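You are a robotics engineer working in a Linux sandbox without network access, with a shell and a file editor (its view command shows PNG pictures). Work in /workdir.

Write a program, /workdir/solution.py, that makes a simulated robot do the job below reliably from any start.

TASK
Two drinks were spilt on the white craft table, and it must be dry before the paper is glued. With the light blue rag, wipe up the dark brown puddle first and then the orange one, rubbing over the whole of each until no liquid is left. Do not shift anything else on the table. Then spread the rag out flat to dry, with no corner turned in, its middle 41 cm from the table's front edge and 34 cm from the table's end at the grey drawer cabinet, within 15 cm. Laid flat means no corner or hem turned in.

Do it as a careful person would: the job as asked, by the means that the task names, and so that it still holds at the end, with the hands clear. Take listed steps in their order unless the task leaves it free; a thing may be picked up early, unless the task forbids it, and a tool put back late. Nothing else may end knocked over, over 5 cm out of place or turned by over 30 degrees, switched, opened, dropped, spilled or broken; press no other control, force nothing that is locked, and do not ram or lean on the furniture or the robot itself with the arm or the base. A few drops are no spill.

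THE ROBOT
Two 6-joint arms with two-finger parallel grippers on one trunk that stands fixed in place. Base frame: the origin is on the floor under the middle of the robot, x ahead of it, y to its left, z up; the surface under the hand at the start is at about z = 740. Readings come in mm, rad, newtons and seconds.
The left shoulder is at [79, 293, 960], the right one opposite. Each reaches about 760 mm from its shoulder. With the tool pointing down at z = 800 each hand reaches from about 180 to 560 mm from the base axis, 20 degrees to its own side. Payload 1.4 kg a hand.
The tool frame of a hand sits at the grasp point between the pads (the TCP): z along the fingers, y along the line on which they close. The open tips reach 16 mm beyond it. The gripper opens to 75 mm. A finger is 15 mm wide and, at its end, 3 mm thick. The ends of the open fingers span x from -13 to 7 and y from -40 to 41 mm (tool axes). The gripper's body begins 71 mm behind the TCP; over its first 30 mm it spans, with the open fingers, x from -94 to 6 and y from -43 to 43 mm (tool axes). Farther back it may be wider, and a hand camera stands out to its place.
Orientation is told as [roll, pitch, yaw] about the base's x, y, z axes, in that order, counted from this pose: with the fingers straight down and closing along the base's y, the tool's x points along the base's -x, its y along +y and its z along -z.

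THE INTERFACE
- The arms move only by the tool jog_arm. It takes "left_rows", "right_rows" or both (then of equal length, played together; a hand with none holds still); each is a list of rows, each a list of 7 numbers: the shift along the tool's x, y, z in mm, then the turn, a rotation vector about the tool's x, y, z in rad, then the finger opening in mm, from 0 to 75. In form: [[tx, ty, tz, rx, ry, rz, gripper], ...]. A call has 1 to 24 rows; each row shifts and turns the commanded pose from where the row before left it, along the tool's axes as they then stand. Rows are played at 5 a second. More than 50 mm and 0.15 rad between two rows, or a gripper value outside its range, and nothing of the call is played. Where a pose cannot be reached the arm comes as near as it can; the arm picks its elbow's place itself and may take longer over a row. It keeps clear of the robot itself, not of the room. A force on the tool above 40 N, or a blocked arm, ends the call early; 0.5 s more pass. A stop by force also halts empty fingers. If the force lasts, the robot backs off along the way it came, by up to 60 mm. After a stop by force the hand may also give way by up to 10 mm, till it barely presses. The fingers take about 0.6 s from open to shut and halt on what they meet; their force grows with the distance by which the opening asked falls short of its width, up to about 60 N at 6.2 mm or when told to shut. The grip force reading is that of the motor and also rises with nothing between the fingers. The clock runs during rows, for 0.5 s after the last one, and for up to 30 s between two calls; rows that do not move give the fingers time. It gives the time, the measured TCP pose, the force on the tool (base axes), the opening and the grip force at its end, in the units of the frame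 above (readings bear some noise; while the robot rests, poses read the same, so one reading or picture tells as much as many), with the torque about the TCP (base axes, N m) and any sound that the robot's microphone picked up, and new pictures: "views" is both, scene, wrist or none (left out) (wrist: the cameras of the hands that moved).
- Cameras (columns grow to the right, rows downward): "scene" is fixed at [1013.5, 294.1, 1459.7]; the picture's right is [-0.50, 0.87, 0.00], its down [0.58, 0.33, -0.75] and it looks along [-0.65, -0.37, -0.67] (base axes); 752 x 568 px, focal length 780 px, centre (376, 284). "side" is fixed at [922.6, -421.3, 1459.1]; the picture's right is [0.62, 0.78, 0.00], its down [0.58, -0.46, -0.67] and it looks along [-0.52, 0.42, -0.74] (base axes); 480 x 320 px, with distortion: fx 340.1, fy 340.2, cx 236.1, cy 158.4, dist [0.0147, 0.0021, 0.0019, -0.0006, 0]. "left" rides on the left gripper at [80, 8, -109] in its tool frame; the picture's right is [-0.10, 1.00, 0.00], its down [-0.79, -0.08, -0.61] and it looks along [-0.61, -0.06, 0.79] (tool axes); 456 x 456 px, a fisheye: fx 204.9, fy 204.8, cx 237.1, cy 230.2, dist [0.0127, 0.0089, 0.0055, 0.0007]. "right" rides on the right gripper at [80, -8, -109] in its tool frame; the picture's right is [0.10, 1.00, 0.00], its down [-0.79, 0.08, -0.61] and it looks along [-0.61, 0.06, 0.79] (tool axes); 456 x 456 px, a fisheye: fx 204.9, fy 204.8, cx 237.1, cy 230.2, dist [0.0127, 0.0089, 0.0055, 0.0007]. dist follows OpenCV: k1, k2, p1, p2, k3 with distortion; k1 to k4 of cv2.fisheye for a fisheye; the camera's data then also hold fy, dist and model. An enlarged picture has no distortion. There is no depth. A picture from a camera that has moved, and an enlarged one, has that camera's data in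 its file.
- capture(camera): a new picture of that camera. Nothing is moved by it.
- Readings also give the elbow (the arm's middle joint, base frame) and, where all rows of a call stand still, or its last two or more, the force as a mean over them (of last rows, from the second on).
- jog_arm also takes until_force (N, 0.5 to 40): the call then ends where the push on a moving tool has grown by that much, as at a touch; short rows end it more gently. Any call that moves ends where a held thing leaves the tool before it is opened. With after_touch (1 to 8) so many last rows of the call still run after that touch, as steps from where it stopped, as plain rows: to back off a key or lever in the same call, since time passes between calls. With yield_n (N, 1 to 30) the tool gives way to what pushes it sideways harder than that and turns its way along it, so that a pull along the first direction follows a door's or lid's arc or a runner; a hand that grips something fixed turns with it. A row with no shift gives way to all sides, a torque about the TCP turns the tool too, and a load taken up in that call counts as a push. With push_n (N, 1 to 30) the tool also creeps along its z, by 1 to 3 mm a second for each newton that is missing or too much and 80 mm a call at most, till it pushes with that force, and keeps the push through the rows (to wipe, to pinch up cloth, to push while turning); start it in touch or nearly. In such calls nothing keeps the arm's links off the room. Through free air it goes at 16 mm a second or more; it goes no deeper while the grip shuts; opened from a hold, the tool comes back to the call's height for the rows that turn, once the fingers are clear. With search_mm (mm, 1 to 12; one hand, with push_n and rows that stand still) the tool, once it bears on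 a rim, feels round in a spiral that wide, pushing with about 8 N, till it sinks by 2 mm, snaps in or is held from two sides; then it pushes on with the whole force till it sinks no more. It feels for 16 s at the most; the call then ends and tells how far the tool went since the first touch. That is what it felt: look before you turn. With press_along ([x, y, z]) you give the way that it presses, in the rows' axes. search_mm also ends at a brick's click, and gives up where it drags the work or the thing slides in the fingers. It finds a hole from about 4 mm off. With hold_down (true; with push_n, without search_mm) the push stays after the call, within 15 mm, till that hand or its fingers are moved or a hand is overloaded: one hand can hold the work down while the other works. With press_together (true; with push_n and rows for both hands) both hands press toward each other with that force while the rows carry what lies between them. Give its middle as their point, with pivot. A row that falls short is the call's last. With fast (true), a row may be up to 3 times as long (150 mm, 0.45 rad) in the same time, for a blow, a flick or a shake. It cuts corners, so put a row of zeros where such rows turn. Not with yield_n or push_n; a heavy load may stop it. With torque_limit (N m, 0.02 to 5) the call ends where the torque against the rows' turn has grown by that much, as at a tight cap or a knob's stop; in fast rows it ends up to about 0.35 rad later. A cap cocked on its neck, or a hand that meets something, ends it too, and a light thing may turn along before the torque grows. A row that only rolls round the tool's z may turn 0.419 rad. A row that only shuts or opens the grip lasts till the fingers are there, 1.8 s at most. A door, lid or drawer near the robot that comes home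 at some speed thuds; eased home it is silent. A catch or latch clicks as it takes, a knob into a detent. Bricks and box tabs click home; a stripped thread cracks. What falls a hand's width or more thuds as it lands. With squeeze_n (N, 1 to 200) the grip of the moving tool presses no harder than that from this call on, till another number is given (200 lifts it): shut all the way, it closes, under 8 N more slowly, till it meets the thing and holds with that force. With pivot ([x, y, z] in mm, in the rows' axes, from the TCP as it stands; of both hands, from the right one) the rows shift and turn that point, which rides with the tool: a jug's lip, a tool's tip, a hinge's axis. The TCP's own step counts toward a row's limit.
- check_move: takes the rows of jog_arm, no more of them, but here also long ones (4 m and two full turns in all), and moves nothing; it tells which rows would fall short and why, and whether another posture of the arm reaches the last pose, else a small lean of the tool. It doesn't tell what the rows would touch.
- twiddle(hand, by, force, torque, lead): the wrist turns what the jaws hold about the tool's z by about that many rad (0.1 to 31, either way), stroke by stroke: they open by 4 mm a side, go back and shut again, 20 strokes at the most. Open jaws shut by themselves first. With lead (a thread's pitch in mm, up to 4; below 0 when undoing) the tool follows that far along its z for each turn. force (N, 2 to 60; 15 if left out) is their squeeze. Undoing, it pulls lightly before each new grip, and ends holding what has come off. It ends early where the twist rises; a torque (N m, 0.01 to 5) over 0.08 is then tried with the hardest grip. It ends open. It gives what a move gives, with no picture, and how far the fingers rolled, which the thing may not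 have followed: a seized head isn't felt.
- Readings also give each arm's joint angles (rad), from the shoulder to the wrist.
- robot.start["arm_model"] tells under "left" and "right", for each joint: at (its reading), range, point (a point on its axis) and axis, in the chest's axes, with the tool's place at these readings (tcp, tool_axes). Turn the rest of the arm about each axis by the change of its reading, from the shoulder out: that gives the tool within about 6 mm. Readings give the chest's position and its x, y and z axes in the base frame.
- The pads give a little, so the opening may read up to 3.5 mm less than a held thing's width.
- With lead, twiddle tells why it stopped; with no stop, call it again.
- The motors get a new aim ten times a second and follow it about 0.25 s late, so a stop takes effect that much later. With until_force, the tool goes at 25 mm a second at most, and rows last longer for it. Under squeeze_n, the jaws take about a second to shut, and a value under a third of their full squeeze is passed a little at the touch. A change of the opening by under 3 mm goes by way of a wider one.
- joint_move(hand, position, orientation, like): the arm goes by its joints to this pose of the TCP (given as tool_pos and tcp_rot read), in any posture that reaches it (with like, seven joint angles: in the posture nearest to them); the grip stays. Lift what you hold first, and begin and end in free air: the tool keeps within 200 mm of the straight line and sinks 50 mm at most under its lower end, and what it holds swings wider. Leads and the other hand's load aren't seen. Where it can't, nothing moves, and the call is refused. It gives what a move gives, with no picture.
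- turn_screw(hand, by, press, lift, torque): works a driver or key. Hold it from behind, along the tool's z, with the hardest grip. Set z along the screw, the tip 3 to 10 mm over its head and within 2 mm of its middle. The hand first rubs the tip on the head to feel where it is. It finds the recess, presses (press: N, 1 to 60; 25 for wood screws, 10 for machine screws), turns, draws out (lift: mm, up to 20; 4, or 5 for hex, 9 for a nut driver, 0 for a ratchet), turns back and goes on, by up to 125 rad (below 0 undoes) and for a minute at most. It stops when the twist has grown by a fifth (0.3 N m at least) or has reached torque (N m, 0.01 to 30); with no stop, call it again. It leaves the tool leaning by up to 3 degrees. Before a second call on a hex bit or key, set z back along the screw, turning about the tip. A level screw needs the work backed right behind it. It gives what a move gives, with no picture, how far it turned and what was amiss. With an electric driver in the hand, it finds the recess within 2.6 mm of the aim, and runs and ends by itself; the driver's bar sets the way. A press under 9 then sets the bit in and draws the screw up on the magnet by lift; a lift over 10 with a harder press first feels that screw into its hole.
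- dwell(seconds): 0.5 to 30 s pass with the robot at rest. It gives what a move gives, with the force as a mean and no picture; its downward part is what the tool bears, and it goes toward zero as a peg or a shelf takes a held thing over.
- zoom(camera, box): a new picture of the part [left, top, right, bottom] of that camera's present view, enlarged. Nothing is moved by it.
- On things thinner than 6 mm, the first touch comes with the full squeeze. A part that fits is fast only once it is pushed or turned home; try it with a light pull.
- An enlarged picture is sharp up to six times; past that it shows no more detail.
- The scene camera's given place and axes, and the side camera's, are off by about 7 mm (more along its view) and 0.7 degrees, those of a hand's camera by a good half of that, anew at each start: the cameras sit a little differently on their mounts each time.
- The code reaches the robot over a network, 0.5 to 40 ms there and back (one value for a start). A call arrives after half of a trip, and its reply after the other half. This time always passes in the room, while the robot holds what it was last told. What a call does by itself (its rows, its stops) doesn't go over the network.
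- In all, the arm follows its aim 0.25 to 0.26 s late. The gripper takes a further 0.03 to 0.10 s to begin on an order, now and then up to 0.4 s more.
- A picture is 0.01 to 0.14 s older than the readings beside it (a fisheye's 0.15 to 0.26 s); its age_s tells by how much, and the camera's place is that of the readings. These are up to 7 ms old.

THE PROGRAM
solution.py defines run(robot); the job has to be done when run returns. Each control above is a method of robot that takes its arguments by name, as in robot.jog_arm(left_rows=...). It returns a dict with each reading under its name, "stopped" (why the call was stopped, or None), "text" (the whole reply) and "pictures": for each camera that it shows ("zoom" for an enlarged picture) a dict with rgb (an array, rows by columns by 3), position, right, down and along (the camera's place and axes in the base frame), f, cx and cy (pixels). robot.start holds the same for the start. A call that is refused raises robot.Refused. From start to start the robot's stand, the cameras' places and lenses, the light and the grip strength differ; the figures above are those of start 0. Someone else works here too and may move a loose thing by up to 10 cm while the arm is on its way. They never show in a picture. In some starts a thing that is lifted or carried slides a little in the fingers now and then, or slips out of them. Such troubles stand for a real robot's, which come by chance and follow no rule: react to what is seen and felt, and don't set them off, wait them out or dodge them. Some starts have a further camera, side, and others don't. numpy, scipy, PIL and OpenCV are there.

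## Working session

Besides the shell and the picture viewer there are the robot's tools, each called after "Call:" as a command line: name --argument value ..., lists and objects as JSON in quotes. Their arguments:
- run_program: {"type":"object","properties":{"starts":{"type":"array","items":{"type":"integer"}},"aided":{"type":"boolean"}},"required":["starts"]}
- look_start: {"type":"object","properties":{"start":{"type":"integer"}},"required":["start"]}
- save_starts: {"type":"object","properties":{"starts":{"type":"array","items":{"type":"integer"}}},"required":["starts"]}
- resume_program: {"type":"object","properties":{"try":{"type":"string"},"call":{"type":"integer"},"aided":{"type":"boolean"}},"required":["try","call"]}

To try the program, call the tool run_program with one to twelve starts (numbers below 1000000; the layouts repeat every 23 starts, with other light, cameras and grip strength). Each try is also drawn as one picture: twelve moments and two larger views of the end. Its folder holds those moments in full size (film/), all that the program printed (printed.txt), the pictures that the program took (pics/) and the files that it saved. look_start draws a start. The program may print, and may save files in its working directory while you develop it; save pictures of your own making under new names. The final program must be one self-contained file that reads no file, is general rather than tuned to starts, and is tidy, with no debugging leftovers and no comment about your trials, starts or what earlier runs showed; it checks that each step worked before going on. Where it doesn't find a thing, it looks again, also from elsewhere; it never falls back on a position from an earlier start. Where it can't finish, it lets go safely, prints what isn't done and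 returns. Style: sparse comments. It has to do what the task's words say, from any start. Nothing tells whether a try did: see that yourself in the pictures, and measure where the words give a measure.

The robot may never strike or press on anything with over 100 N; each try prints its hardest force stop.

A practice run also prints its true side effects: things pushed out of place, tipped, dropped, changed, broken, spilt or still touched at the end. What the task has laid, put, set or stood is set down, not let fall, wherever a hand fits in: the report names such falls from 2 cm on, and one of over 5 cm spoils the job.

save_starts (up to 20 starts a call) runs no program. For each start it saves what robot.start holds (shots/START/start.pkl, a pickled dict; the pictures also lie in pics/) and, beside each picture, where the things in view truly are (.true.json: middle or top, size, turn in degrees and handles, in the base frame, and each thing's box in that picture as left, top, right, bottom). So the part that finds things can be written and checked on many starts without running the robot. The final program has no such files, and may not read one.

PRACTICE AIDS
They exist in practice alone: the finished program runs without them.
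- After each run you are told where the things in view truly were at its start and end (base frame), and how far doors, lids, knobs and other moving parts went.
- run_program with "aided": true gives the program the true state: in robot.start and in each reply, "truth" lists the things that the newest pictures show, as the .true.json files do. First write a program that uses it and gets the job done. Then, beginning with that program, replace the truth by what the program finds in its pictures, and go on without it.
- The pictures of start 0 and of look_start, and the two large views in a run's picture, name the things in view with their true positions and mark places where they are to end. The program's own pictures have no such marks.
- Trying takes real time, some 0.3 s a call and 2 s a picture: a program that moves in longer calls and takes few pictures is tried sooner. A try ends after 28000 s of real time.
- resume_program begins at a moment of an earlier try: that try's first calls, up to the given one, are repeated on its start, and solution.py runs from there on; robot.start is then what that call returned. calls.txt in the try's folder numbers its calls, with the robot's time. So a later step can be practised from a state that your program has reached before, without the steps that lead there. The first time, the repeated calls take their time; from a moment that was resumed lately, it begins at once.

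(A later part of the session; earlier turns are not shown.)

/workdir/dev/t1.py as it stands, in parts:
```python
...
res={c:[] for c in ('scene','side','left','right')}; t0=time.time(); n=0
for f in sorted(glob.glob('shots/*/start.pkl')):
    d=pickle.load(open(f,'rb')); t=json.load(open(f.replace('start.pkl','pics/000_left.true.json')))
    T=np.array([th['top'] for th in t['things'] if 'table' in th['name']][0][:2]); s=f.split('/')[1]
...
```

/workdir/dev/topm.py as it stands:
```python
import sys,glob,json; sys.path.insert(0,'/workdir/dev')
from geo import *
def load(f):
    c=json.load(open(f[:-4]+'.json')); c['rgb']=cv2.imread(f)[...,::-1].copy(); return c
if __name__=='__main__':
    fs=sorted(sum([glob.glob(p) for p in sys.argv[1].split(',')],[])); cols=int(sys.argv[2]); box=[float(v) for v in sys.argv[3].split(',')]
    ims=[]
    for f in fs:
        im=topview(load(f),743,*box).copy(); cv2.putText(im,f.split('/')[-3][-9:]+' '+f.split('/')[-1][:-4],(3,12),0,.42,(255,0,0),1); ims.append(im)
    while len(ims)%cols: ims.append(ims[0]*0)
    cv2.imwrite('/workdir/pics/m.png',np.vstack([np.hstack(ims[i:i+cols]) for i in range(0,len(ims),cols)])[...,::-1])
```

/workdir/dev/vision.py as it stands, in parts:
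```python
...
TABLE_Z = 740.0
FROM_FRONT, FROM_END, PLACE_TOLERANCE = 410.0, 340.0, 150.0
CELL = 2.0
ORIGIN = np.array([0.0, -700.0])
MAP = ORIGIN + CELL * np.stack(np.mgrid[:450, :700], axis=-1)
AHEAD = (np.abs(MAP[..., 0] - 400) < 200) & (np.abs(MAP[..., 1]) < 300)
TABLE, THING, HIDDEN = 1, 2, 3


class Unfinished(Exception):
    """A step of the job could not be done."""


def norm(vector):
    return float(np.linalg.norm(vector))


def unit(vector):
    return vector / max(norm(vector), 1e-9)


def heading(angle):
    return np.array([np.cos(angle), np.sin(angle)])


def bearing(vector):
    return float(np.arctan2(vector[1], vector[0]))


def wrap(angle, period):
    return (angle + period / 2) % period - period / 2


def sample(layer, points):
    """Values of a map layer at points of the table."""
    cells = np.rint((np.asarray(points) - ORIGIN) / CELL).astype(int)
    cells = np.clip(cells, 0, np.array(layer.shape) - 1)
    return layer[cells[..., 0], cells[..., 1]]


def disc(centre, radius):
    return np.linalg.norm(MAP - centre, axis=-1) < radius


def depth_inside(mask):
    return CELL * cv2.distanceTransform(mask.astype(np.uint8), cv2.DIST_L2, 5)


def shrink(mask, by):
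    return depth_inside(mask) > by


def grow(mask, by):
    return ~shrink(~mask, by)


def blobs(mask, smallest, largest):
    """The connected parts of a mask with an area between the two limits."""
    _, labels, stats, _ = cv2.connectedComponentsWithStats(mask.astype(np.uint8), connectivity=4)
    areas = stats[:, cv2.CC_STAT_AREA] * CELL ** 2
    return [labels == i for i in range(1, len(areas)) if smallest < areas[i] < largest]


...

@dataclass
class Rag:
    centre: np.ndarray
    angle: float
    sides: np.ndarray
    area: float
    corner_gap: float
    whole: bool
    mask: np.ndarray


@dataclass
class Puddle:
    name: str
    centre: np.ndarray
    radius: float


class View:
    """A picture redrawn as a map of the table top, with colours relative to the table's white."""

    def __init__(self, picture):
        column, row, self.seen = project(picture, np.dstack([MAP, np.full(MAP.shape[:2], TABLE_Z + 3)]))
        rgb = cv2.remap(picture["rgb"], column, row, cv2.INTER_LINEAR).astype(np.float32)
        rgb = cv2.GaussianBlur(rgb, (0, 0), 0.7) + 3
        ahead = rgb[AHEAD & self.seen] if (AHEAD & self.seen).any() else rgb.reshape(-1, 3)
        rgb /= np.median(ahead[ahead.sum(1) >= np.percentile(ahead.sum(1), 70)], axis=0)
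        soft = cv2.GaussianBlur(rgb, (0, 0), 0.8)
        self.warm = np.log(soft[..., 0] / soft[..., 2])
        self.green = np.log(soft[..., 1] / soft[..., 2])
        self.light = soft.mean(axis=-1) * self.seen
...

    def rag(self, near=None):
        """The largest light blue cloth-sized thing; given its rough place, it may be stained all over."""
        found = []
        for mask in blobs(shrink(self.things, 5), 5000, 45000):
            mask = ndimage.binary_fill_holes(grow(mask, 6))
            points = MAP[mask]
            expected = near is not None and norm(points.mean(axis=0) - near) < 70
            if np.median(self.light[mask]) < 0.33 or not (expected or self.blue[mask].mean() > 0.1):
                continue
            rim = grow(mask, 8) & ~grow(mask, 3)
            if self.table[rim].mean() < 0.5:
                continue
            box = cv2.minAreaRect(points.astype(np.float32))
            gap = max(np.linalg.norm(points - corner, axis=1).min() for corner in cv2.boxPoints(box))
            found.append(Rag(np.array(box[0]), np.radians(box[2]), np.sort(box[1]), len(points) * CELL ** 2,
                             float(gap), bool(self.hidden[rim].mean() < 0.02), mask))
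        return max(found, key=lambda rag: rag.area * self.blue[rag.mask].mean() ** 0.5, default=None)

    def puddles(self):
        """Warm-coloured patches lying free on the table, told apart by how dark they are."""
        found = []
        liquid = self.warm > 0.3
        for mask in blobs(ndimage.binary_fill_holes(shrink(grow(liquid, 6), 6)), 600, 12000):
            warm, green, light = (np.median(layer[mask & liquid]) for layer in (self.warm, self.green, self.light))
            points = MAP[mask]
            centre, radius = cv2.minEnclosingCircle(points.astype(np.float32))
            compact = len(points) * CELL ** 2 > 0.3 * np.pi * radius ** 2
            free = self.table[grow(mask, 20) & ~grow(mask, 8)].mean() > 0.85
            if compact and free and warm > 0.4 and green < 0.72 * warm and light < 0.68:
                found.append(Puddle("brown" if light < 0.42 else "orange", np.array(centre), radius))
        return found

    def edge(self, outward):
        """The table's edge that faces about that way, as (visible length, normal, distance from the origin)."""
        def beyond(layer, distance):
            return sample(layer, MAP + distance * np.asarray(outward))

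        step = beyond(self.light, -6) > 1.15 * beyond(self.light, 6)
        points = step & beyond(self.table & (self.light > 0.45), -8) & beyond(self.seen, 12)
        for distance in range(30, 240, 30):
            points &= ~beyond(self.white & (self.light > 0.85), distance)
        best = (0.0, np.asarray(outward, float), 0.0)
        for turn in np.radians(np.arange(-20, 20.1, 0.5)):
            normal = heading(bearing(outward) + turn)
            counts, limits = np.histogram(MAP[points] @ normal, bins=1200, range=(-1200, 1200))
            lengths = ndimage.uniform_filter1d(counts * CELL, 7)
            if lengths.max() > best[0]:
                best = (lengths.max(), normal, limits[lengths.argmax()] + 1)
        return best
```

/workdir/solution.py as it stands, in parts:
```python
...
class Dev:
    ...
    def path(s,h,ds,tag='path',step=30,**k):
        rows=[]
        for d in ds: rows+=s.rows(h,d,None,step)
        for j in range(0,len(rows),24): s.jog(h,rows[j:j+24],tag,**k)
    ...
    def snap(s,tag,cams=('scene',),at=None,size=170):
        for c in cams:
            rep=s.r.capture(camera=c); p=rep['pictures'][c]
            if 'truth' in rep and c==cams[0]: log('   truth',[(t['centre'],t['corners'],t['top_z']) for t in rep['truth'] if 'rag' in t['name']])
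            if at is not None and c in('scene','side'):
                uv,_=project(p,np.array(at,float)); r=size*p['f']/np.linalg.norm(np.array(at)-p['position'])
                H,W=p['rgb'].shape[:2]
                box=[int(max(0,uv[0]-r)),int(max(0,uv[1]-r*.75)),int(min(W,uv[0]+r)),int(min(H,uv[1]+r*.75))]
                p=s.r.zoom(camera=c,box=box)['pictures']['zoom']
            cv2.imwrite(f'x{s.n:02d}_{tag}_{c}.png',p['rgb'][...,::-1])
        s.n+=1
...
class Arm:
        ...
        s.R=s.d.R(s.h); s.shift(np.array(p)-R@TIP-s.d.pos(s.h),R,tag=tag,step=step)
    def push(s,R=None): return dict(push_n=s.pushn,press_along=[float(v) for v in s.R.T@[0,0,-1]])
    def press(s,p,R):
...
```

View /workdir/pics/m.png

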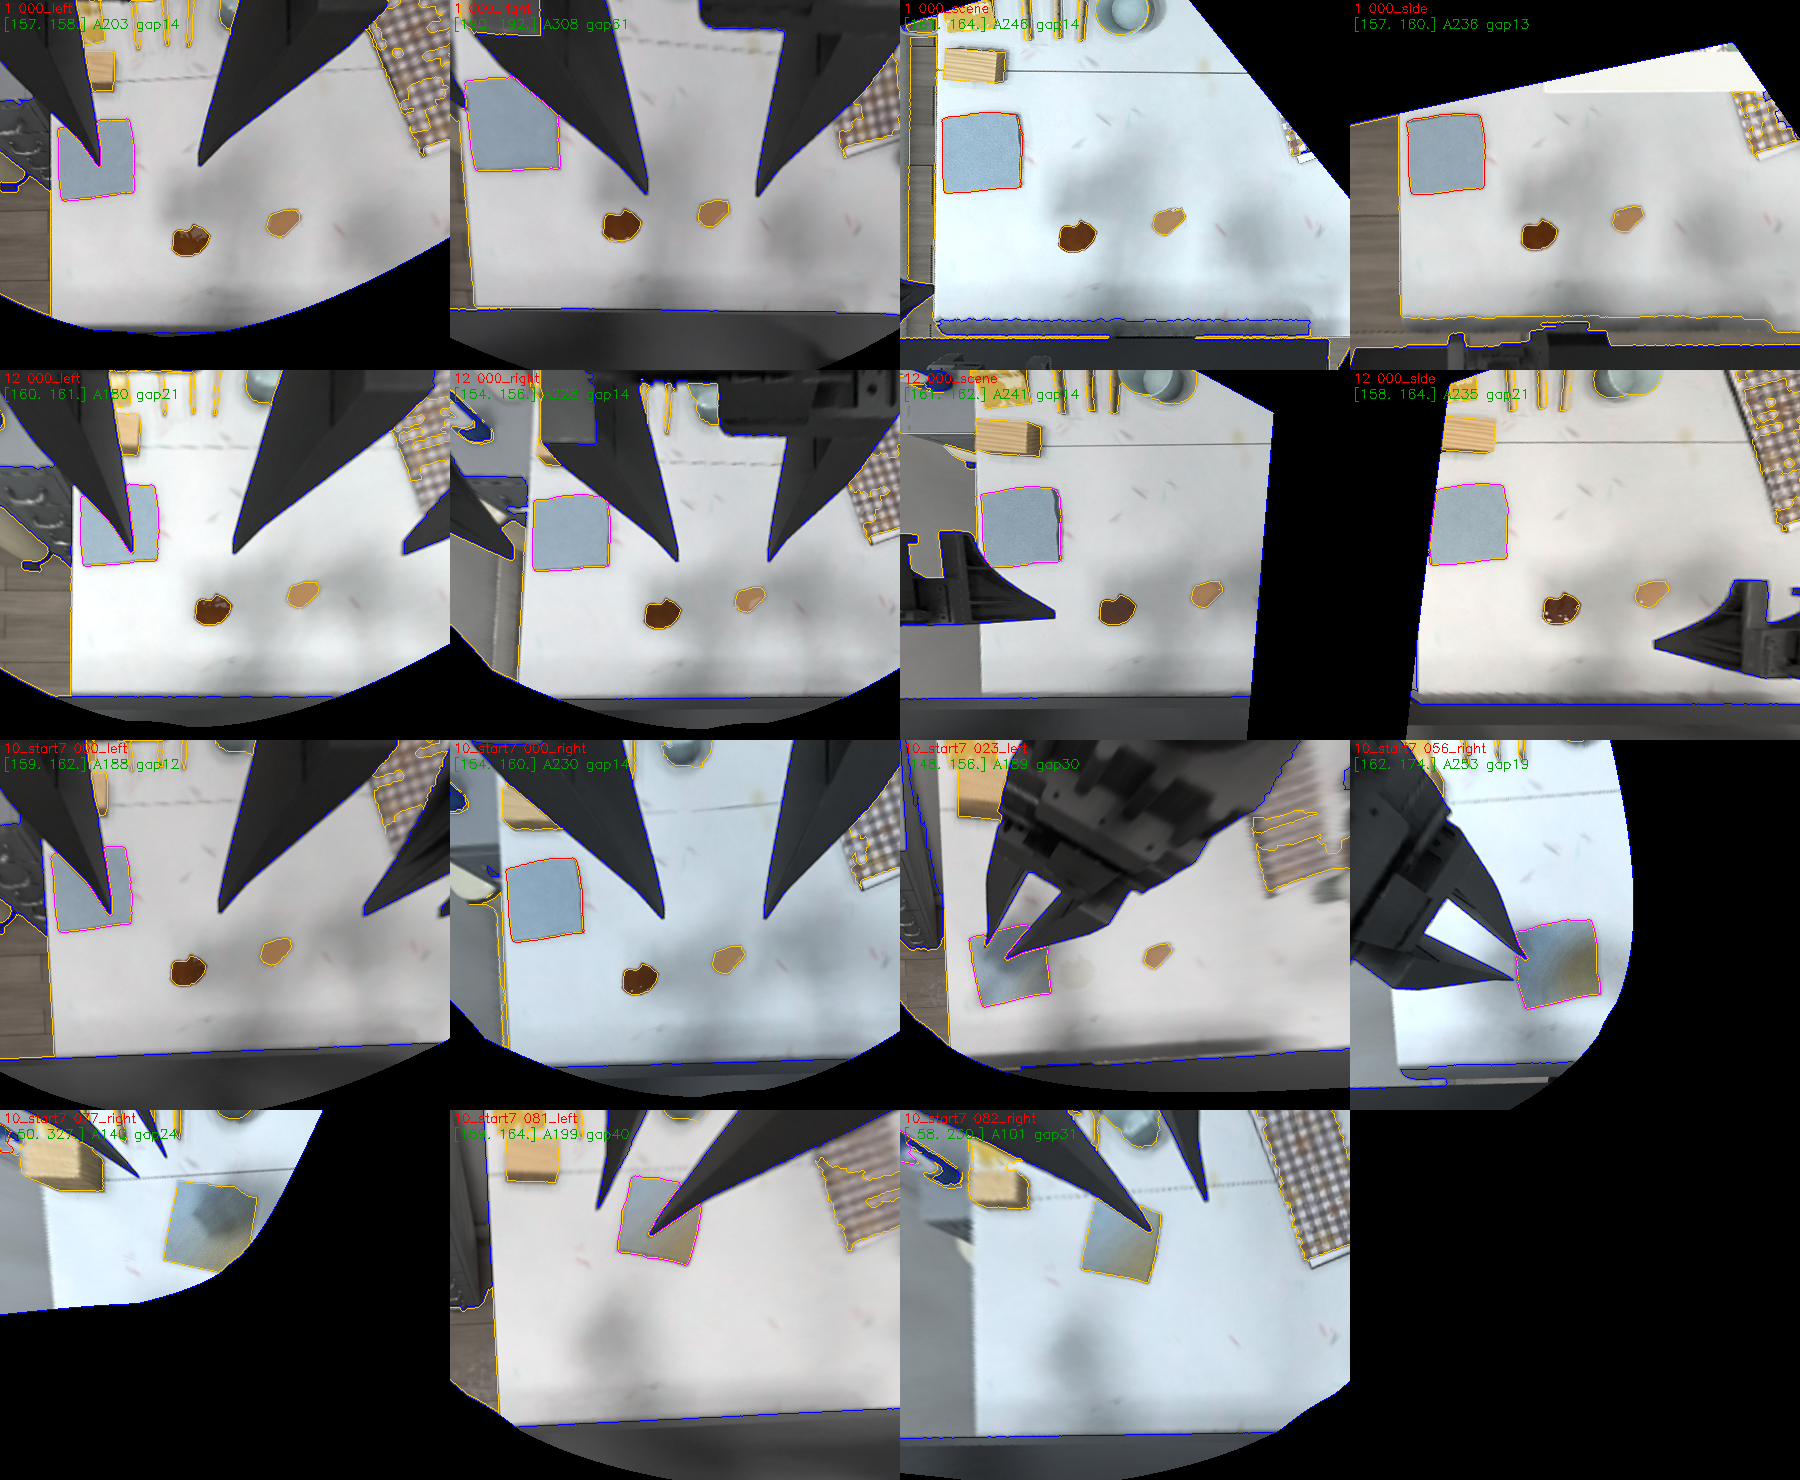

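```bash
cd /workdir; python3 - <<'E'
s=open('dev/vision.py').read()
a=s.index('@dataclass\nclass Rag:'); b=s.index('class View:')
s=s[:a]+'''@dataclass
class Rag:
    """The rectangle around the cloth, the cloth itself on the map, and whether all of it was in sight."""
    corners: np.ndarray
    mask: np.ndarray
    whole: bool

    @property
    def centre(self):
        return self.corners.mean(axis=0)

    @property
    def sides(self):
        return self.corners - np.roll(self.corners, 1, axis=0)

    def at(self, centre):
        return Rag(self.corners + centre - self.centre, self.mask, self.whole)

    def extent(self, way):
        return float(((self.corners - self.centre) @ way).max())


@dataclass
class Puddle:
    name: str
    centre: np.ndarray
    radius: float


'''+s[b:]
a=s.index('    def rag(self'); b=s.index('    def puddles(self')
s=s[:a]+'''    def rag(self, near=None):
        """The light blue cloth; near the place where it is expected it may be stained all over."""
        best, best_score = None, 0
        for core in blobs(shrink(self.things, 5), 4000, 45000):
            mask = ndimage.binary_fill_holes(grow(core, 12) & self.things)
            points = MAP[mask]
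            expected = near is not None and norm(points.mean(axis=0) - near) < 70
            score = len(points) * (self.blue[mask].mean() + expected)
            rim = grow(mask, 8) & ~grow(mask, 3)
            pale = np.median(self.light[mask]) > 0.33 and np.median(self.warm[mask]) > -0.3
            if score < max(best_score, 0.1 * len(points)) or not pale or self.table[rim].mean() < 0.4:
                continue

            # The hems that border on bare table give the cloth's direction.
            slope = np.gradient(cv2.GaussianBlur(mask.astype(np.float32), (0, 0), 2.5))
            outward = (slope[0] + 1j * slope[1])[rim & ~grow(self.hidden, 8)]
            angle = np.angle(np.sum(outward ** 4)) / 4
            axes = np.array([heading(angle), heading(angle + np.pi / 2)])
            low, high = np.percentile(points @ axes.T, [0.3, 99.7], axis=0)
            if max(high - low) < 2.2 * min(high - low):
                corners = np.array([low, [high[0], low[1]], high, [low[0], high[1]]]) @ axes
                cloth = mask | (hull(points) & ~self.table)
                best, best_score = Rag(corners, cloth, bool(self.hidden[rim].mean() < 0.02)), score
        return best

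'''+s[b:]
s=s.replace("warm > 0.4 and green < 0.72 * warm and light < 0.68","warm > 0.4 and 0.33 < green / warm < 0.72 and light < 0.68")
a=s.index('    def edge(self')
s=s[:a]+'''    def edge(self, outward):
        """The table's edge that faces about that way, as (visible length, normal, distance from the origin)."""
        points = MAP[shrink(self.seen, 14)]

        def beyond(layer, distance):
            return sample(layer, points + distance * outward)

        points = points[beyond(self.light, -6) > 1.15 * beyond(self.light, 6)]
        points = points[beyond(self.table, -8) & (beyond(self.light, -8) > 0.45)]
        for distance in range(30, 240, 30):
            points = points[~beyond(self.white, distance) | (beyond(self.light, distance) < 0.85)]
        best = (0.0, outward, 0.0)
        for turn in np.radians(np.arange(-20, 20.1, 0.5)):
            normal = heading(bearing(outward) + turn)
            counts, limits = np.histogram(points @ normal, bins=1200, range=(-1200, 1200))
            lengths = ndimage.uniform_filter1d(counts * CELL, 7)
            if lengths.max() > best[0]:
                best = (lengths.max(), normal, limits[lengths.argmax()] + CELL / 2)
        return best

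    def liquid(self, puddle, rag):
        """Area of liquid left about a puddle's place, and its tint against the table around; None if out of sight."""
        bare = ~self.hidden if rag is None else ~self.hidden & ~grow(rag.mask, 8)
        place, wide = disc(puddle.centre, puddle.radius), disc(puddle.centre, puddle.radius + 40)
        if bare[place].mean() < 0.9:
            return None
        tint = self.warm - np.median(self.warm[wide & ~place & bare])
        return (tint[wide & bare] > 0.22).sum() * CELL ** 2, float(np.median(tint[place & bare]))
'''
s=s.replace('''def depth_inside(mask):''','''def hull(points):
    mask = np.zeros(MAP.shape[:2], np.uint8)
    cells = np.rint((points - ORIGIN) / CELL).astype(np.int32)
    return cv2.fillConvexPoly(mask, cv2.convexHull(cells[:, ::-1].copy()), 1).astype(bool)


def depth_inside(mask):''')
s=s.replace('''TABLE, THING, HIDDEN = 1, 2, 3
''','''TABLE, THING, HIDDEN = 1, 2, 3

TOOL_DOWN = np.diag([-1.0, 1.0, -1.0])
TIP = np.array([-3.0, 0.0, 16.0])  # between the fingertips, in the tool frame
OPENING = 64.0
PUSH_N = 3.0
HEM = 21.0  # the fingertips press this far inside the rag's outline
LAG = 12.0  # sliding fingertips trail their command by about this much
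WEAVE = OPENING / 2 + LAG
HOVER_Z, LOOK_Z, PARK_Z = TABLE_Z + 55, TABLE_Z + 150, TABLE_Z + 260
MAX_TILT, MAX_TILT_INWARD = 0.55, 0.35  # a tilted wrist folds up when it is drawn backward
''')
open('dev/vision.py','w').write(s)
E
cat > dev/job.py <<'E'


def frame(pose):
    """TCP position and tool axes of a pose (fingertip x, y, z, roll, pitch, yaw)."""
    axes = Rotation.from_euler("xyz", pose[3:]).as_matrix() @ TOOL_DOWN
    return pose[:3] - axes @ TIP, axes


class Arm:
    def __init__(self, robot, hand):
        self.robot, self.hand, self.reading = robot, hand, robot.start
        model = robot.start["arm_model"][hand]
        joints = np.array(model["point"])
        self.base = joints[0, :2] + robot.start["chest position"][:2]
        self.shoulder = np.array([norm(joints[1, :2] - joints[0, :2]), joints[1, 2] + robot.start["chest position"][2]])
        self.length = norm(joints[3] - joints[1]) + norm(joints[4] - joints[3])
        self.wrist = TOOL_DOWN @ (np.array(model["tool_axes"]) @ (joints[4] - model["tcp"]) - TIP)
        self.aim = self.pose()
        self.parked = False

    def pose(self):
        angles = np.array(self.reading[f"{self.hand}_tcp_rot"], float)
        axes = Rotation.from_euler("xyz", angles).as_matrix() @ TOOL_DOWN
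        return np.concatenate([self.reading[f"{self.hand}_tool_pos"] + axes @ TIP, angles])

    def tilt_for(self, point, yaw, height=HOVER_Z):
        """The least outward tilt of the fingers with which they reach a point."""
        tilts = np.arange(0, MAX_TILT + 0.01, 0.025)
        ahead = self.wrist[0] * np.cos(tilts) - self.wrist[2] * np.sin(tilts)
        up = self.wrist[0] * np.sin(tilts) + self.wrist[2] * np.cos(tilts)
        out = np.linalg.norm(point - self.base + ahead[:, None] * heading(yaw), axis=1)
        fits = np.hypot(out - self.shoulder[0], height + up - self.shoulder[1]) < 0.96 * self.length
        return float(tilts[fits.argmax()]) if fits.any() else np.inf

    def follow(self, poses, pressing=False):
        """Play the steps between successive poses; False if the robot stopped early."""
        frames = [frame(pose) for pose in poses]
        rows = [[*(axes.T @ (end - start)).tolist(), *Rotation.from_matrix(axes.T @ turned).as_rotvec().tolist(), OPENING]
                for (start, axes), (end, turned) in zip(frames, frames[1:])]
        self.parked = False
        for first in range(0, len(rows), 24):
            options = {"push_n": PUSH_N, "press_along": (-frames[first][1][2]).tolist()} if pressing else {}
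            self.reading = self.robot.jog_arm(**{f"{self.hand}_rows": rows[first:first + 24]}, **options)
            if self.reading["stopped"]:
                self.aim = self.pose()
                return False
        self.aim = np.concatenate([self.pose()[:3], poses[-1][3:]])
        return True

    def move(self, point, height, yaw, tilt, step=40.0):
        goal = np.array([*point, height, 0, -tilt, yaw])
        for _ in range(3):
            way = goal - self.pose()
            count = int(max(norm(way[:3]) / step, np.abs(way[3:]).sum() / 0.14)) + 1
            self.follow(np.linspace(self.pose(), goal, count + 1))
            if norm(goal[:3] - self.pose()[:3]) < 15:
                return
        raise Unfinished(f"the {self.hand} hand is held up on its way")

    def lift(self):
        height = HOVER_Z + 20 - self.aim[2]
        if height > 15:
            self.follow(np.linspace(self.aim, self.aim + [0, 0, height, 0, 0, 0], 6))

    def park(self):
        if not self.parked:
            self.lift()
            self.move(self.base * [1, 0.9] + [270, 0], PARK_Z, -0.5 * np.sign(self.base[1]), 0.3)
            self.parked = True

    def look_at(self, point):
        """Hold the hand's camera above a point, as near as the arm gets."""
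        yaw = bearing(point - self.base)
        while self.tilt_for(point, yaw, LOOK_Z) > 0.45:
            point = point - 10 * heading(yaw)
        self.lift()
        self.move(point, LOOK_Z, yaw, max(0.25, self.tilt_for(point, yaw, LOOK_Z)))

    def press(self, point, yaw):
        """Set the fingertips down; False if they come to rest on something else than the table."""
        self.move(point, TABLE_Z + 20, yaw, min(self.tilt_for(point, yaw), MAX_TILT), step=15)
        for _ in range(4):
            height = self.aim[2]
            self.follow([self.aim] * 5, pressing=True)
            if height - self.aim[2] < 4 and self.aim[2] < TABLE_Z + 15:
                return True
        return False

    def slide(self, points):
        """Draw the pressing fingertips through points of the table."""
        yaw, poses = self.aim[5], [self.aim]
        for point in points:
            count = int(norm(point - poses[-1][:2]) / 18) + 1
            for spot in np.linspace(poses[-1][:2], point, count + 1)[1:]:
                pitch = np.clip(-min(self.tilt_for(spot, yaw), MAX_TILT), poses[-1][4] - 0.1, poses[-1][4] + 0.1)
                poses.append(np.array([*spot, self.aim[2], 0, pitch, yaw]))
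        return self.follow(poses, pressing=True)


@dataclass
class Stroke:
    arm: Arm
    yaw: float
    grip: np.ndarray
    shift: np.ndarray
    effort: float

    def tips(self):
        return self.grip + np.outer([-1, 1], heading(self.yaw + np.pi / 2)) * (OPENING / 2 + 2)


def agreed(points, within):
    """Indices of the largest group of points that lie close together."""
    groups = [[i for i, other in enumerate(points) if norm(other - point) < within] for point in points]
    return max(groups, key=len, default=[])


class Job:
    def __init__(self, robot):
        self.robot = robot
        self.arms = [Arm(robot, hand) for hand in ("left", "right")]
        self.fixed_cameras = [name for name in robot.start["pictures"] if name in ("scene", "side")]
        self.rag = None
        self.flat_area = None
        self.place = None
        self.puddles, self.wet = [], []
        self.on_table = np.ones(MAP.shape[:2], bool)
        self.free = np.zeros(MAP.shape[:2], bool)

    def view(self, camera):
        return View(self.robot.capture(camera=camera)["pictures"][camera])

    def use(self, arm):
        for other in self.arms:
            if other is not arm:
                other.park()
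        return arm

    def look_at(self, point):
        arm = self.use(min(self.arms, key=lambda arm: norm(point - arm.base) + 80 * arm.parked))
        arm.look_at(point)
        return self.view(arm.hand)

    def search_views(self):
        """Ever more views of the table: first with the hands out of the way, then from above its parts."""
        self.use(None)
        yield [self.view(camera) for camera in self.fixed_cameras + [arm.hand for arm in self.arms]]
        for arm in self.arms:
            for point in arm.base * [1, 0.5] + np.array([[400, 0], [200, 0]]):
                yield [self.look_at(point)]

    def survey(self):
        """Find the puddles, the drying place, the rag and the free part of the table."""
        pictures = self.robot.start["pictures"]
        views = [View(pictures[camera]) for camera in self.fixed_cameras + [arm.hand for arm in self.arms]]
        more = self.search_views()
        while not (self.find_puddles(views) and self.find_place(views)):
            views += next(more, None) or self.give_up("the puddles or the table's edges were not found")
        self.wet = list(self.puddles)
        self.find_rag(views)
        rags = [rag for rag in (view.rag(self.rag.centre) for view in views[:len(self.fixed_cameras)]) if rag and rag.whole]
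        self.flat_area = np.median([rag.mask.sum() for rag in rags + [self.rag]])
        self.update_free(views)

    @staticmethod
    def give_up(reason):
        raise Unfinished(reason)

    def find_puddles(self, views):
        seen = [puddle for view in views for puddle in view.puddles()]
        self.puddles = []
        for name in ("brown", "orange"):
            alike = [puddle for puddle in seen if puddle.name == name]
            group = [alike[i] for i in agreed([puddle.centre for puddle in alike], 60)]
            if len(group) < 2:
                return False
            self.puddles.append(Puddle(name, np.median([puddle.centre for puddle in group], axis=0),
                                       np.median([puddle.radius for puddle in group])))
        return True

    def find_place(self, views):
        """Measure from the front edge and from the end by the cabinet, the only end within the map."""
        middle = np.mean([puddle.centre for puddle in self.puddles], axis=0)
        edges = []
        for outward in np.array([[-1.0, 0], [0, 1.0]]):
            lines = [(normal, distance - normal @ middle)
                     for length, normal, distance in (view.edge(outward) for view in views) if length > 200]
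            group = [lines[i] for i in agreed([gap for _, gap in lines], 40)]
            if len(group) < 2:
                return False
            normal = unit(np.median([normal for normal, _ in group], axis=0))
            edges.append((normal, np.median([gap for _, gap in group]) + normal @ middle))
        normals, distances = (np.array(part) for part in zip(*edges))
        self.place = np.linalg.solve(normals, distances - [FROM_FRONT, FROM_END])
        self.on_table = (MAP @ normals.T < distances + 20).all(axis=-1)
        return True

    def find_rag(self, views=()):
        """Spot the rag in any view, then take its outline from close above."""
        near = None if self.rag is None else self.rag.centre
        more = self.search_views()
        while views is not None:
            for rag in [view.rag(near) for view in views]:
                if rag and sample(self.on_table, rag.centre):
                    rag = self.look_at(rag.centre).rag(rag.centre)
                    if rag:
                        self.rag = rag
                        return
            views = next(more, None)
        raise Unfinished("the rag was not found")

    def update_free(self, views):
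        seen = np.any([shrink(~view.hidden, 15) for view in views], axis=0)
        bare = np.any([shrink(view.table, 15) for view in views], axis=0)
        covered = [grow(view.rag(self.rag.centre).mask, 25) for view in views if view.rag(self.rag.centre)]
        covered += [disc(puddle.centre, puddle.radius + 50) for puddle in self.puddles]
        free = np.where(seen, bare, self.free) | np.any(covered, axis=0)
        self.free = shrink(grow(free, 18), 18) & self.on_table

    def blocked(self, wiping=None):
        puddles = [disc(puddle.centre, puddle.radius + 15) for puddle in self.wet if puddle is not wiping]
        return np.any([~self.free, *puddles], axis=0) & ~grow(hull(self.rag.corners), 15)

    def plan(self, rag, goal, blocked, weave=0.0):
        """The easiest way for one hand to draw the rag straight to the goal, or None."""
        shift = goal - rag.centre
        way = unit(shift)
        strokes = []
        for side in rag.sides:
            along = unit(side)
            normal = np.array([along[1], -along[0]])
            if normal @ way < 0.6:
                continue
            slack = max(rag.extent(along) - HEM - OPENING / 2 - 6, 0)
            grip = rag.centre + normal * (rag.extent(normal) - HEM) + along * slack * np.clip(2 * way @ along, -1, 1)
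            for arm in self.arms:
                outward = [bearing(point - arm.base) for point in (grip, grip + shift)]
                yaw = np.mean(outward) + wrap(bearing(normal) - np.mean(outward), np.pi)
                tilts = [arm.tilt_for(point, yaw) for point in (grip, grip + shift)]
                limit = MAX_TILT if heading(yaw) @ way > 0 else MAX_TILT_INWARD
                if max(tilts) <= limit + 0.01 and np.abs(yaw - np.array(outward)).max() < 1.85:
                    effort = sum(tilts) + (1 - normal @ way) + 0.05 * arm.parked
                    strokes.append(Stroke(arm, yaw, grip, shift, effort))
        across = weave * np.array([-way[1], way[0]])
        moves = (0 * shift, shift, shift / 2 + across, shift / 2 - across, shift + across, shift - across)
        if not strokes or blocked[hull(np.vstack([rag.corners + move for move in moves]))].any():
            return None
        return min(strokes, key=lambda stroke: stroke.effort)

    def take_hold(self, goal, blocked, weave):
        """Press the fingertips on the rag's leading hem; None if the rag was not where it was last seen."""
        stroke = self.plan(self.rag, goal, blocked, weave)
        if stroke is None:
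            return None
        arm, expected = self.use(stroke.arm), self.rag
        arm.move(stroke.grip, HOVER_Z, stroke.yaw, arm.tilt_for(stroke.grip, stroke.yaw))
        rag = self.view(arm.hand).rag(expected.centre)
        if rag is None or norm(rag.centre - expected.centre) > 35:
            self.find_rag([self.view(arm.hand)])
            return None

        offset = stroke.grip - expected.centre
        stroke.yaw += wrap(bearing(rag.sides[0]) - stroke.yaw, np.pi / 2)
        normal = heading(stroke.yaw) * np.sign(heading(stroke.yaw) @ offset)
        stroke.grip = rag.centre + offset + normal * (rag.extent(normal) - HEM - normal @ offset)
        depth = depth_inside(rag.mask)
        while sample(depth, stroke.tips()).min() < HEM - 3 and norm(stroke.grip - rag.centre) > 10:
            stroke.grip = stroke.grip + 2 * unit(rag.centre - stroke.grip)
        stroke.shift = goal - rag.centre

        if arm.press(stroke.grip, stroke.yaw):
            held = self.view(arm.hand).rag(rag.centre)
            if held and sample(grow(held.mask, 4), stroke.tips()).all():
                return stroke
        arm.lift()
        self.find_rag([self.view(arm.hand)])
        return None

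    def draw(self, goal, wiping=None, weave=0.0):
        """One stroke of the rag, weaving over the puddle if asked; True if the rag came along."""
        stroke = self.take_hold(goal, self.blocked(wiping), weave)
        if stroke is None:
            return False
        way = unit(stroke.shift)
        points = []
        if weave:
            reach = wiping.radius + 6
            for count, distance in enumerate(np.arange(-reach, reach + 1, 12)):
                points.append(wiping.centre + distance * way + (-1) ** count * weave * np.array([-way[1], way[0]]))
        stroke.arm.slide(points + [stroke.grip + stroke.shift + LAG * way])
        stroke.arm.lift()
        rag = self.view(stroke.arm.hand).rag(goal)
        if rag and norm(rag.centre - goal) < 45:
            self.rag = rag
        else:
            self.rag = self.rag.at(goal)
            self.find_rag([self.view(stroke.arm.hand)])
        return norm(self.rag.centre - goal) < 45

    def route(self, goals, wiping):
        """The next stop on the way to the first goal that one stroke, or else two, can reach."""
        blocked, start = self.blocked(wiping), self.rag.centre
        for goal in goals:
            if self.plan(self.rag, goal, blocked):
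                return goal, True
        stops = MAP[::15, ::15][shrink(~blocked, 70)[::15, ::15]]
        stops = [stop for stop in stops if norm(stop - start) > 40 and self.plan(self.rag, stop, blocked)]
        for goal in goals:
            for stop in sorted(stops, key=lambda stop: norm(stop - start) + norm(goal - stop)):
                if norm(goal - stop) > 40 and self.plan(self.rag.at(stop), goal, blocked):
                    return stop, False
        raise Unfinished("there is no free way for the rag")

    def bring(self, goals, wiping=None):
        """Draw the rag to one of the goals, the earlier the better."""
        for _ in range(8):
            if norm(goals[0] - self.rag.centre) < 20:
                return
            stop, last = self.route(goals, wiping)
            if self.draw(stop, wiping) and last:
                return
        raise Unfinished("the rag does not follow the fingers")

    def run_up(self, puddle):
        """Where the strokes over a puddle start and end."""
        blocked, options = self.blocked(puddle), []
        for way in (heading(bearing(self.rag.sides[0]) + turn) for turn in np.arange(16) * np.pi / 8):
            start = puddle.centre - way * (puddle.radius + self.rag.extent(way) + 35)
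            for overshoot in (40, 25, 10):
                end = puddle.centre + way * (puddle.radius + overshoot + HEM - self.rag.extent(way))
                there = self.plan(self.rag.at(start), end, blocked, WEAVE)
                back = there and self.plan(self.rag.at(end), start, blocked)
                if back:
                    cost = there.effort + back.effort + (norm(start - self.rag.centre) - 4 * overshoot) / 500
                    options.append((cost, start, end))
        if not options:
            raise Unfinished(f"there is no room to wipe over the {puddle.name} puddle")
        return min(options, key=lambda option: option[0])[1:]

    def inspect(self, puddle):
        """Area of liquid and tint of the damp mark that are left of a puddle."""
        views = [self.look_at(puddle.centre)] + [self.view(camera) for camera in self.fixed_cameras]
        self.update_free(views)
        found = [view.liquid(puddle, view.rag(self.rag.centre)) for view in views]
        if not any(found):
            raise Unfinished(f"the place of the {puddle.name} puddle cannot be seen")
        return np.max([result for result in found if result], axis=0)

    def wipe(self, puddle):
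        """Take up the liquid in a straight stroke, then rub over the whole place until none is left."""
        start, end = self.run_up(puddle)
        self.bring([start])
        strokes = 0
        for _ in range(7):
            if self.draw(end, puddle, WEAVE if strokes else 0.0):
                strokes += 1
            else:
                start, end = self.run_up(puddle)
            self.bring([start], puddle)
            if strokes >= 2 and self.inspect(puddle)[0] < 20:
                self.wet.remove(puddle)
                return
        raise Unfinished(f"some of the {puddle.name} puddle is left")

    def is_flat(self):
        """Whether the rag shows its full area and all four corners."""
        self.use(None)
        rags = [rag for rag in (self.view(camera).rag(self.rag.centre) for camera in self.fixed_cameras) if rag and rag.whole]
        if not rags:
            self.find_rag([self.look_at(self.rag.centre)])
            rags = [self.rag]
        area = np.mean([rag.mask.sum() for rag in rags]) / self.flat_area
        gap = np.mean([sample(depth_inside(~rag.mask), rag.corners).max() for rag in rags])
        return area > 0.92 and gap < 16

    def smooth(self):
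        """Draw the rag by its other hems in turn, which pulls out ridges and unrolls a tucked-in hem."""
        inward = min((unit(side) for side in self.rag.sides), key=lambda way: way[0])
        across = np.array([-inward[1], inward[0]])
        for shift in (190 * inward, 120 * across, -150 * across):
            for share in (1.0, 0.7, 0.4):
                goal = self.rag.centre + share * shift
                if self.plan(self.rag, goal, self.blocked()):
                    self.draw(goal)
                    break

    def spread(self):
        offsets = MAP[::5, ::5].reshape(-1, 2) - MAP[225, 350]
        goals = self.place + np.array(sorted((offset for offset in offsets if norm(offset) < 100), key=norm))
        for attempt in range(4):
            if attempt:
                self.smooth()
            self.bring(goals)
            if self.is_flat() and norm(self.rag.centre - self.place) < 0.8 * PLACE_TOLERANCE:
                return
        raise Unfinished("the rag does not lie flat at its place")


def run(robot):
    job = Job(robot)
    try:
        job.survey()
        for puddle in job.puddles:
            job.wipe(puddle)
        job.spread()
        print("Both puddles are wiped up and the rag lies flat at its place.")
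    except (Unfinished, robot.Refused) as problem:
        print(f"Not done: {problem}.")
    for arm in job.arms:
        try:
            arm.park()
        except (Unfinished, robot.Refused) as problem:
            print(f"Not done: {problem}.")
E
sed -i 's/^@dataclass\nclass Puddle/X/' dev/vision.py; python3 - <<'E'
s=open('/workdir/dev/vision.py').read()
s=s.replace("@dataclass\nclass Puddle","@dataclass(eq=False)\nclass Puddle")
open('/workdir/dev/vision.py','w').write(s)
E
cat > dev/dbg.py <<'E'


# ---- debug wrappers (dev only)
import functools, time, traceback
_log=open('log.txt','w'); _state={}
def log(*a): print(*a,file=_log,flush=True)
def _f(v):
    if isinstance(v,np.ndarray): return str(v.round(0).astype(int).tolist()) if v.size<9 else '..'
    if isinstance(v,Rag): return f"Rag c={v.centre.round()} s={np.linalg.norm(v.sides,axis=1)[:2].round()} a={np.degrees(wrap(bearing(v.sides[0]),np.pi/2)):.0f} A={v.mask.sum()*4/100:.0f} gap={sample(depth_inside(~v.mask), v.corners).max():.0f} {'W' if v.whole else ''}"
    if isinstance(v,Stroke): return f"{v.arm.hand} yaw={v.yaw:.2f} grip={v.grip.round()} shift={v.shift.round()} e={v.effort:.2f}"
    if isinstance(v,Puddle): return v.name
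    if isinstance(v,(list,tuple)): return '['+','.join(_f(x) for x in v[:3])+']'
    if isinstance(v,View): return 'view'
    if isinstance(v,float): return f'{v:.3g}'
    return str(v)
def _wrap(cls,name,after=None):
    fn=getattr(cls,name)
    @functools.wraps(fn)
    def w(self,*a,**k):
        r=fn(self,*a,**k)
        log(f"{_state.get('t',0):6.1f} {name}({','.join(_f(x) for x in a)}) -> {_f(r)}", after(self) if after else '')
        return r
    setattr(cls,name,w)
for _n in('draw','find_rag'): _wrap(Job,_n,lambda s:_f(s.rag))
for _n in('take_hold','run_up','is_flat','smooth'): _wrap(Job,_n)
_wrap(View,'liquid')
_wrap(Job,'survey',lambda s:f"place={s.place.round()} {[(p.name,p.centre.round(),round(p.radius)) for p in s.puddles]} flat={s.flat_area*4/100:.0f}")
_wrap(Arm,'slide',lambda s:f"pose={s.pose()[:3].round()} {s.pose()[3:].round(2)}")
class _Robot:
    def __init__(s,r): s._r=r; s.start=r.start; s.Refused=r.Refused
    def __getattr__(s,n):
        fn=getattr(s._r,n)
        def w(**k):
            r=fn(**k); _state['t']=r.get('clock',_state.get('t',0))
            if r.get('stopped'): log('STOPPED',r['stopped'][:150])
            if 'out of reach' in r['text']: log('REACH',[x for x in r['text'].split('\n') if 'out of reach' in x][0][:170])
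            for t in r.get('truth') or []:
                if 'rag' in t['name'] and n=='capture':
                    k=np.array(t['corners']); m=f"          true {t['centre']} top {t['top_z']} sides {np.linalg.norm(k-np.roll(k,1,0),axis=1).round()} z {k[:,2]}"
                    if m!=_state.get('m'): log(m); _state['m']=m
            return r
        return w
_run=run
def run(robot): _run(_Robot(robot))
E
cat > dev/mk.sh <<'E'
cd /workdir; cat dev/vision.py dev/job.py > dev/prog.py; cat dev/prog.py "$@" > solution.py
E
sh dev/mk.sh dev/dbg.py
cat > dev/t2.py <<'E'
import sys; sys.path.insert(0,'dev')
from prog import *
import pickle, glob, json, time
np.set_printoptions(precision=1,suppress=True,linewidth=170)
class R: pass
rows=[]; t0=time.time()
for f in sorted(glob.glob('shots/*/start.pkl')):
    d=pickle.load(open(f,'rb')); t=json.load(open(f.replace('start.pkl','pics/000_left.true.json')))
    T=np.array([th['top'] for th in t['things'] if 'table' in th['name']][0][:2]); s=f.split('/')[1]
    allv={c:View(p) for c,p in d['pictures'].items()}
    for cams in (('scene','side','left','right'),('scene','left','right')):
        r=R(); r.start=d; j=Job(r); views=[allv[c] for c in cams]
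        a=j.find_puddles(views); b=a and j.find_place(views)
        if not b: print(s,cams,'puddles',a,'place',b); continue
        rags=[x for x in (v.rag() for v in views) if x and sample(j.on_table,x.centre)]
        j.rag=rags[0]; j.wet=list(j.puddles); j.update_free(views)
        e=j.rag.centre-T-[-47,246]
        j.rag=j.rag.at(T+[-47,246])
        try:
            st,en=j.run_up(j.puddles[0]); stop,last=j.route([st],None)
            j.rag=j.rag.at(st); j.wet.pop(0); st2,en2=j.run_up(j.puddles[1]); stop2,last2=j.route([st2],None)
            j.rag=j.rag.at(st2); j.wet=[]
            offsets = MAP[::5, ::5].reshape(-1, 2) - MAP[225, 350]
            goals = j.place + np.array(sorted((offset for offset in offsets if norm(offset) < 100), key=norm))
            g,last3=j.route(goals,None)
            if not(last and last2 and last3): print(s,len(cams),'via',last,last2,last3)
        except Unfinished as x: print(s,cams,x); continue
        rows.append([*(j.place-T),*(j.puddles[0].centre-T-(-214,60)),*(j.puddles[1].centre-T-(-181,-119)),*e,*(st-T),*(en-T),*(st2-T),*(en2-T),*(g-T)])
print(time.time()-t0,len(rows)); print('place | brown | orange | rag | start end | start end | goal'); print(np.percentile(rows,[0,5,50,95,100],axis=0).round().astype(int))
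E
python3 dev/t2.py
```

```text
22 ('scene', 'left', 'right') puddles True place False
451.7811505794525 165
place | brown | orange | rag | start end | start end | goal
[[ -12  -28  -16  -19  -18  -17  -31  -23 -239  188 -229   16 -208    6 -198 -155  -41  -40]
 [  -5  -16  -12  -10   -8  -12  -12  -20 -234  200 -225   27 -197   12 -189 -149  -31  -34]
 [  32   -2   -2   -2    0   -2    4   -1 -224  208 -215   36 -188   22 -180 -138    9  -14]
 [  44   11    8    7   10    8   19   13 -212  218 -205   47 -179   31 -170 -128   18   26]
 [  46   23   11   20   13   14   26   18 -151  229 -201   56 -176   39 -167 -122   28   40]]
```

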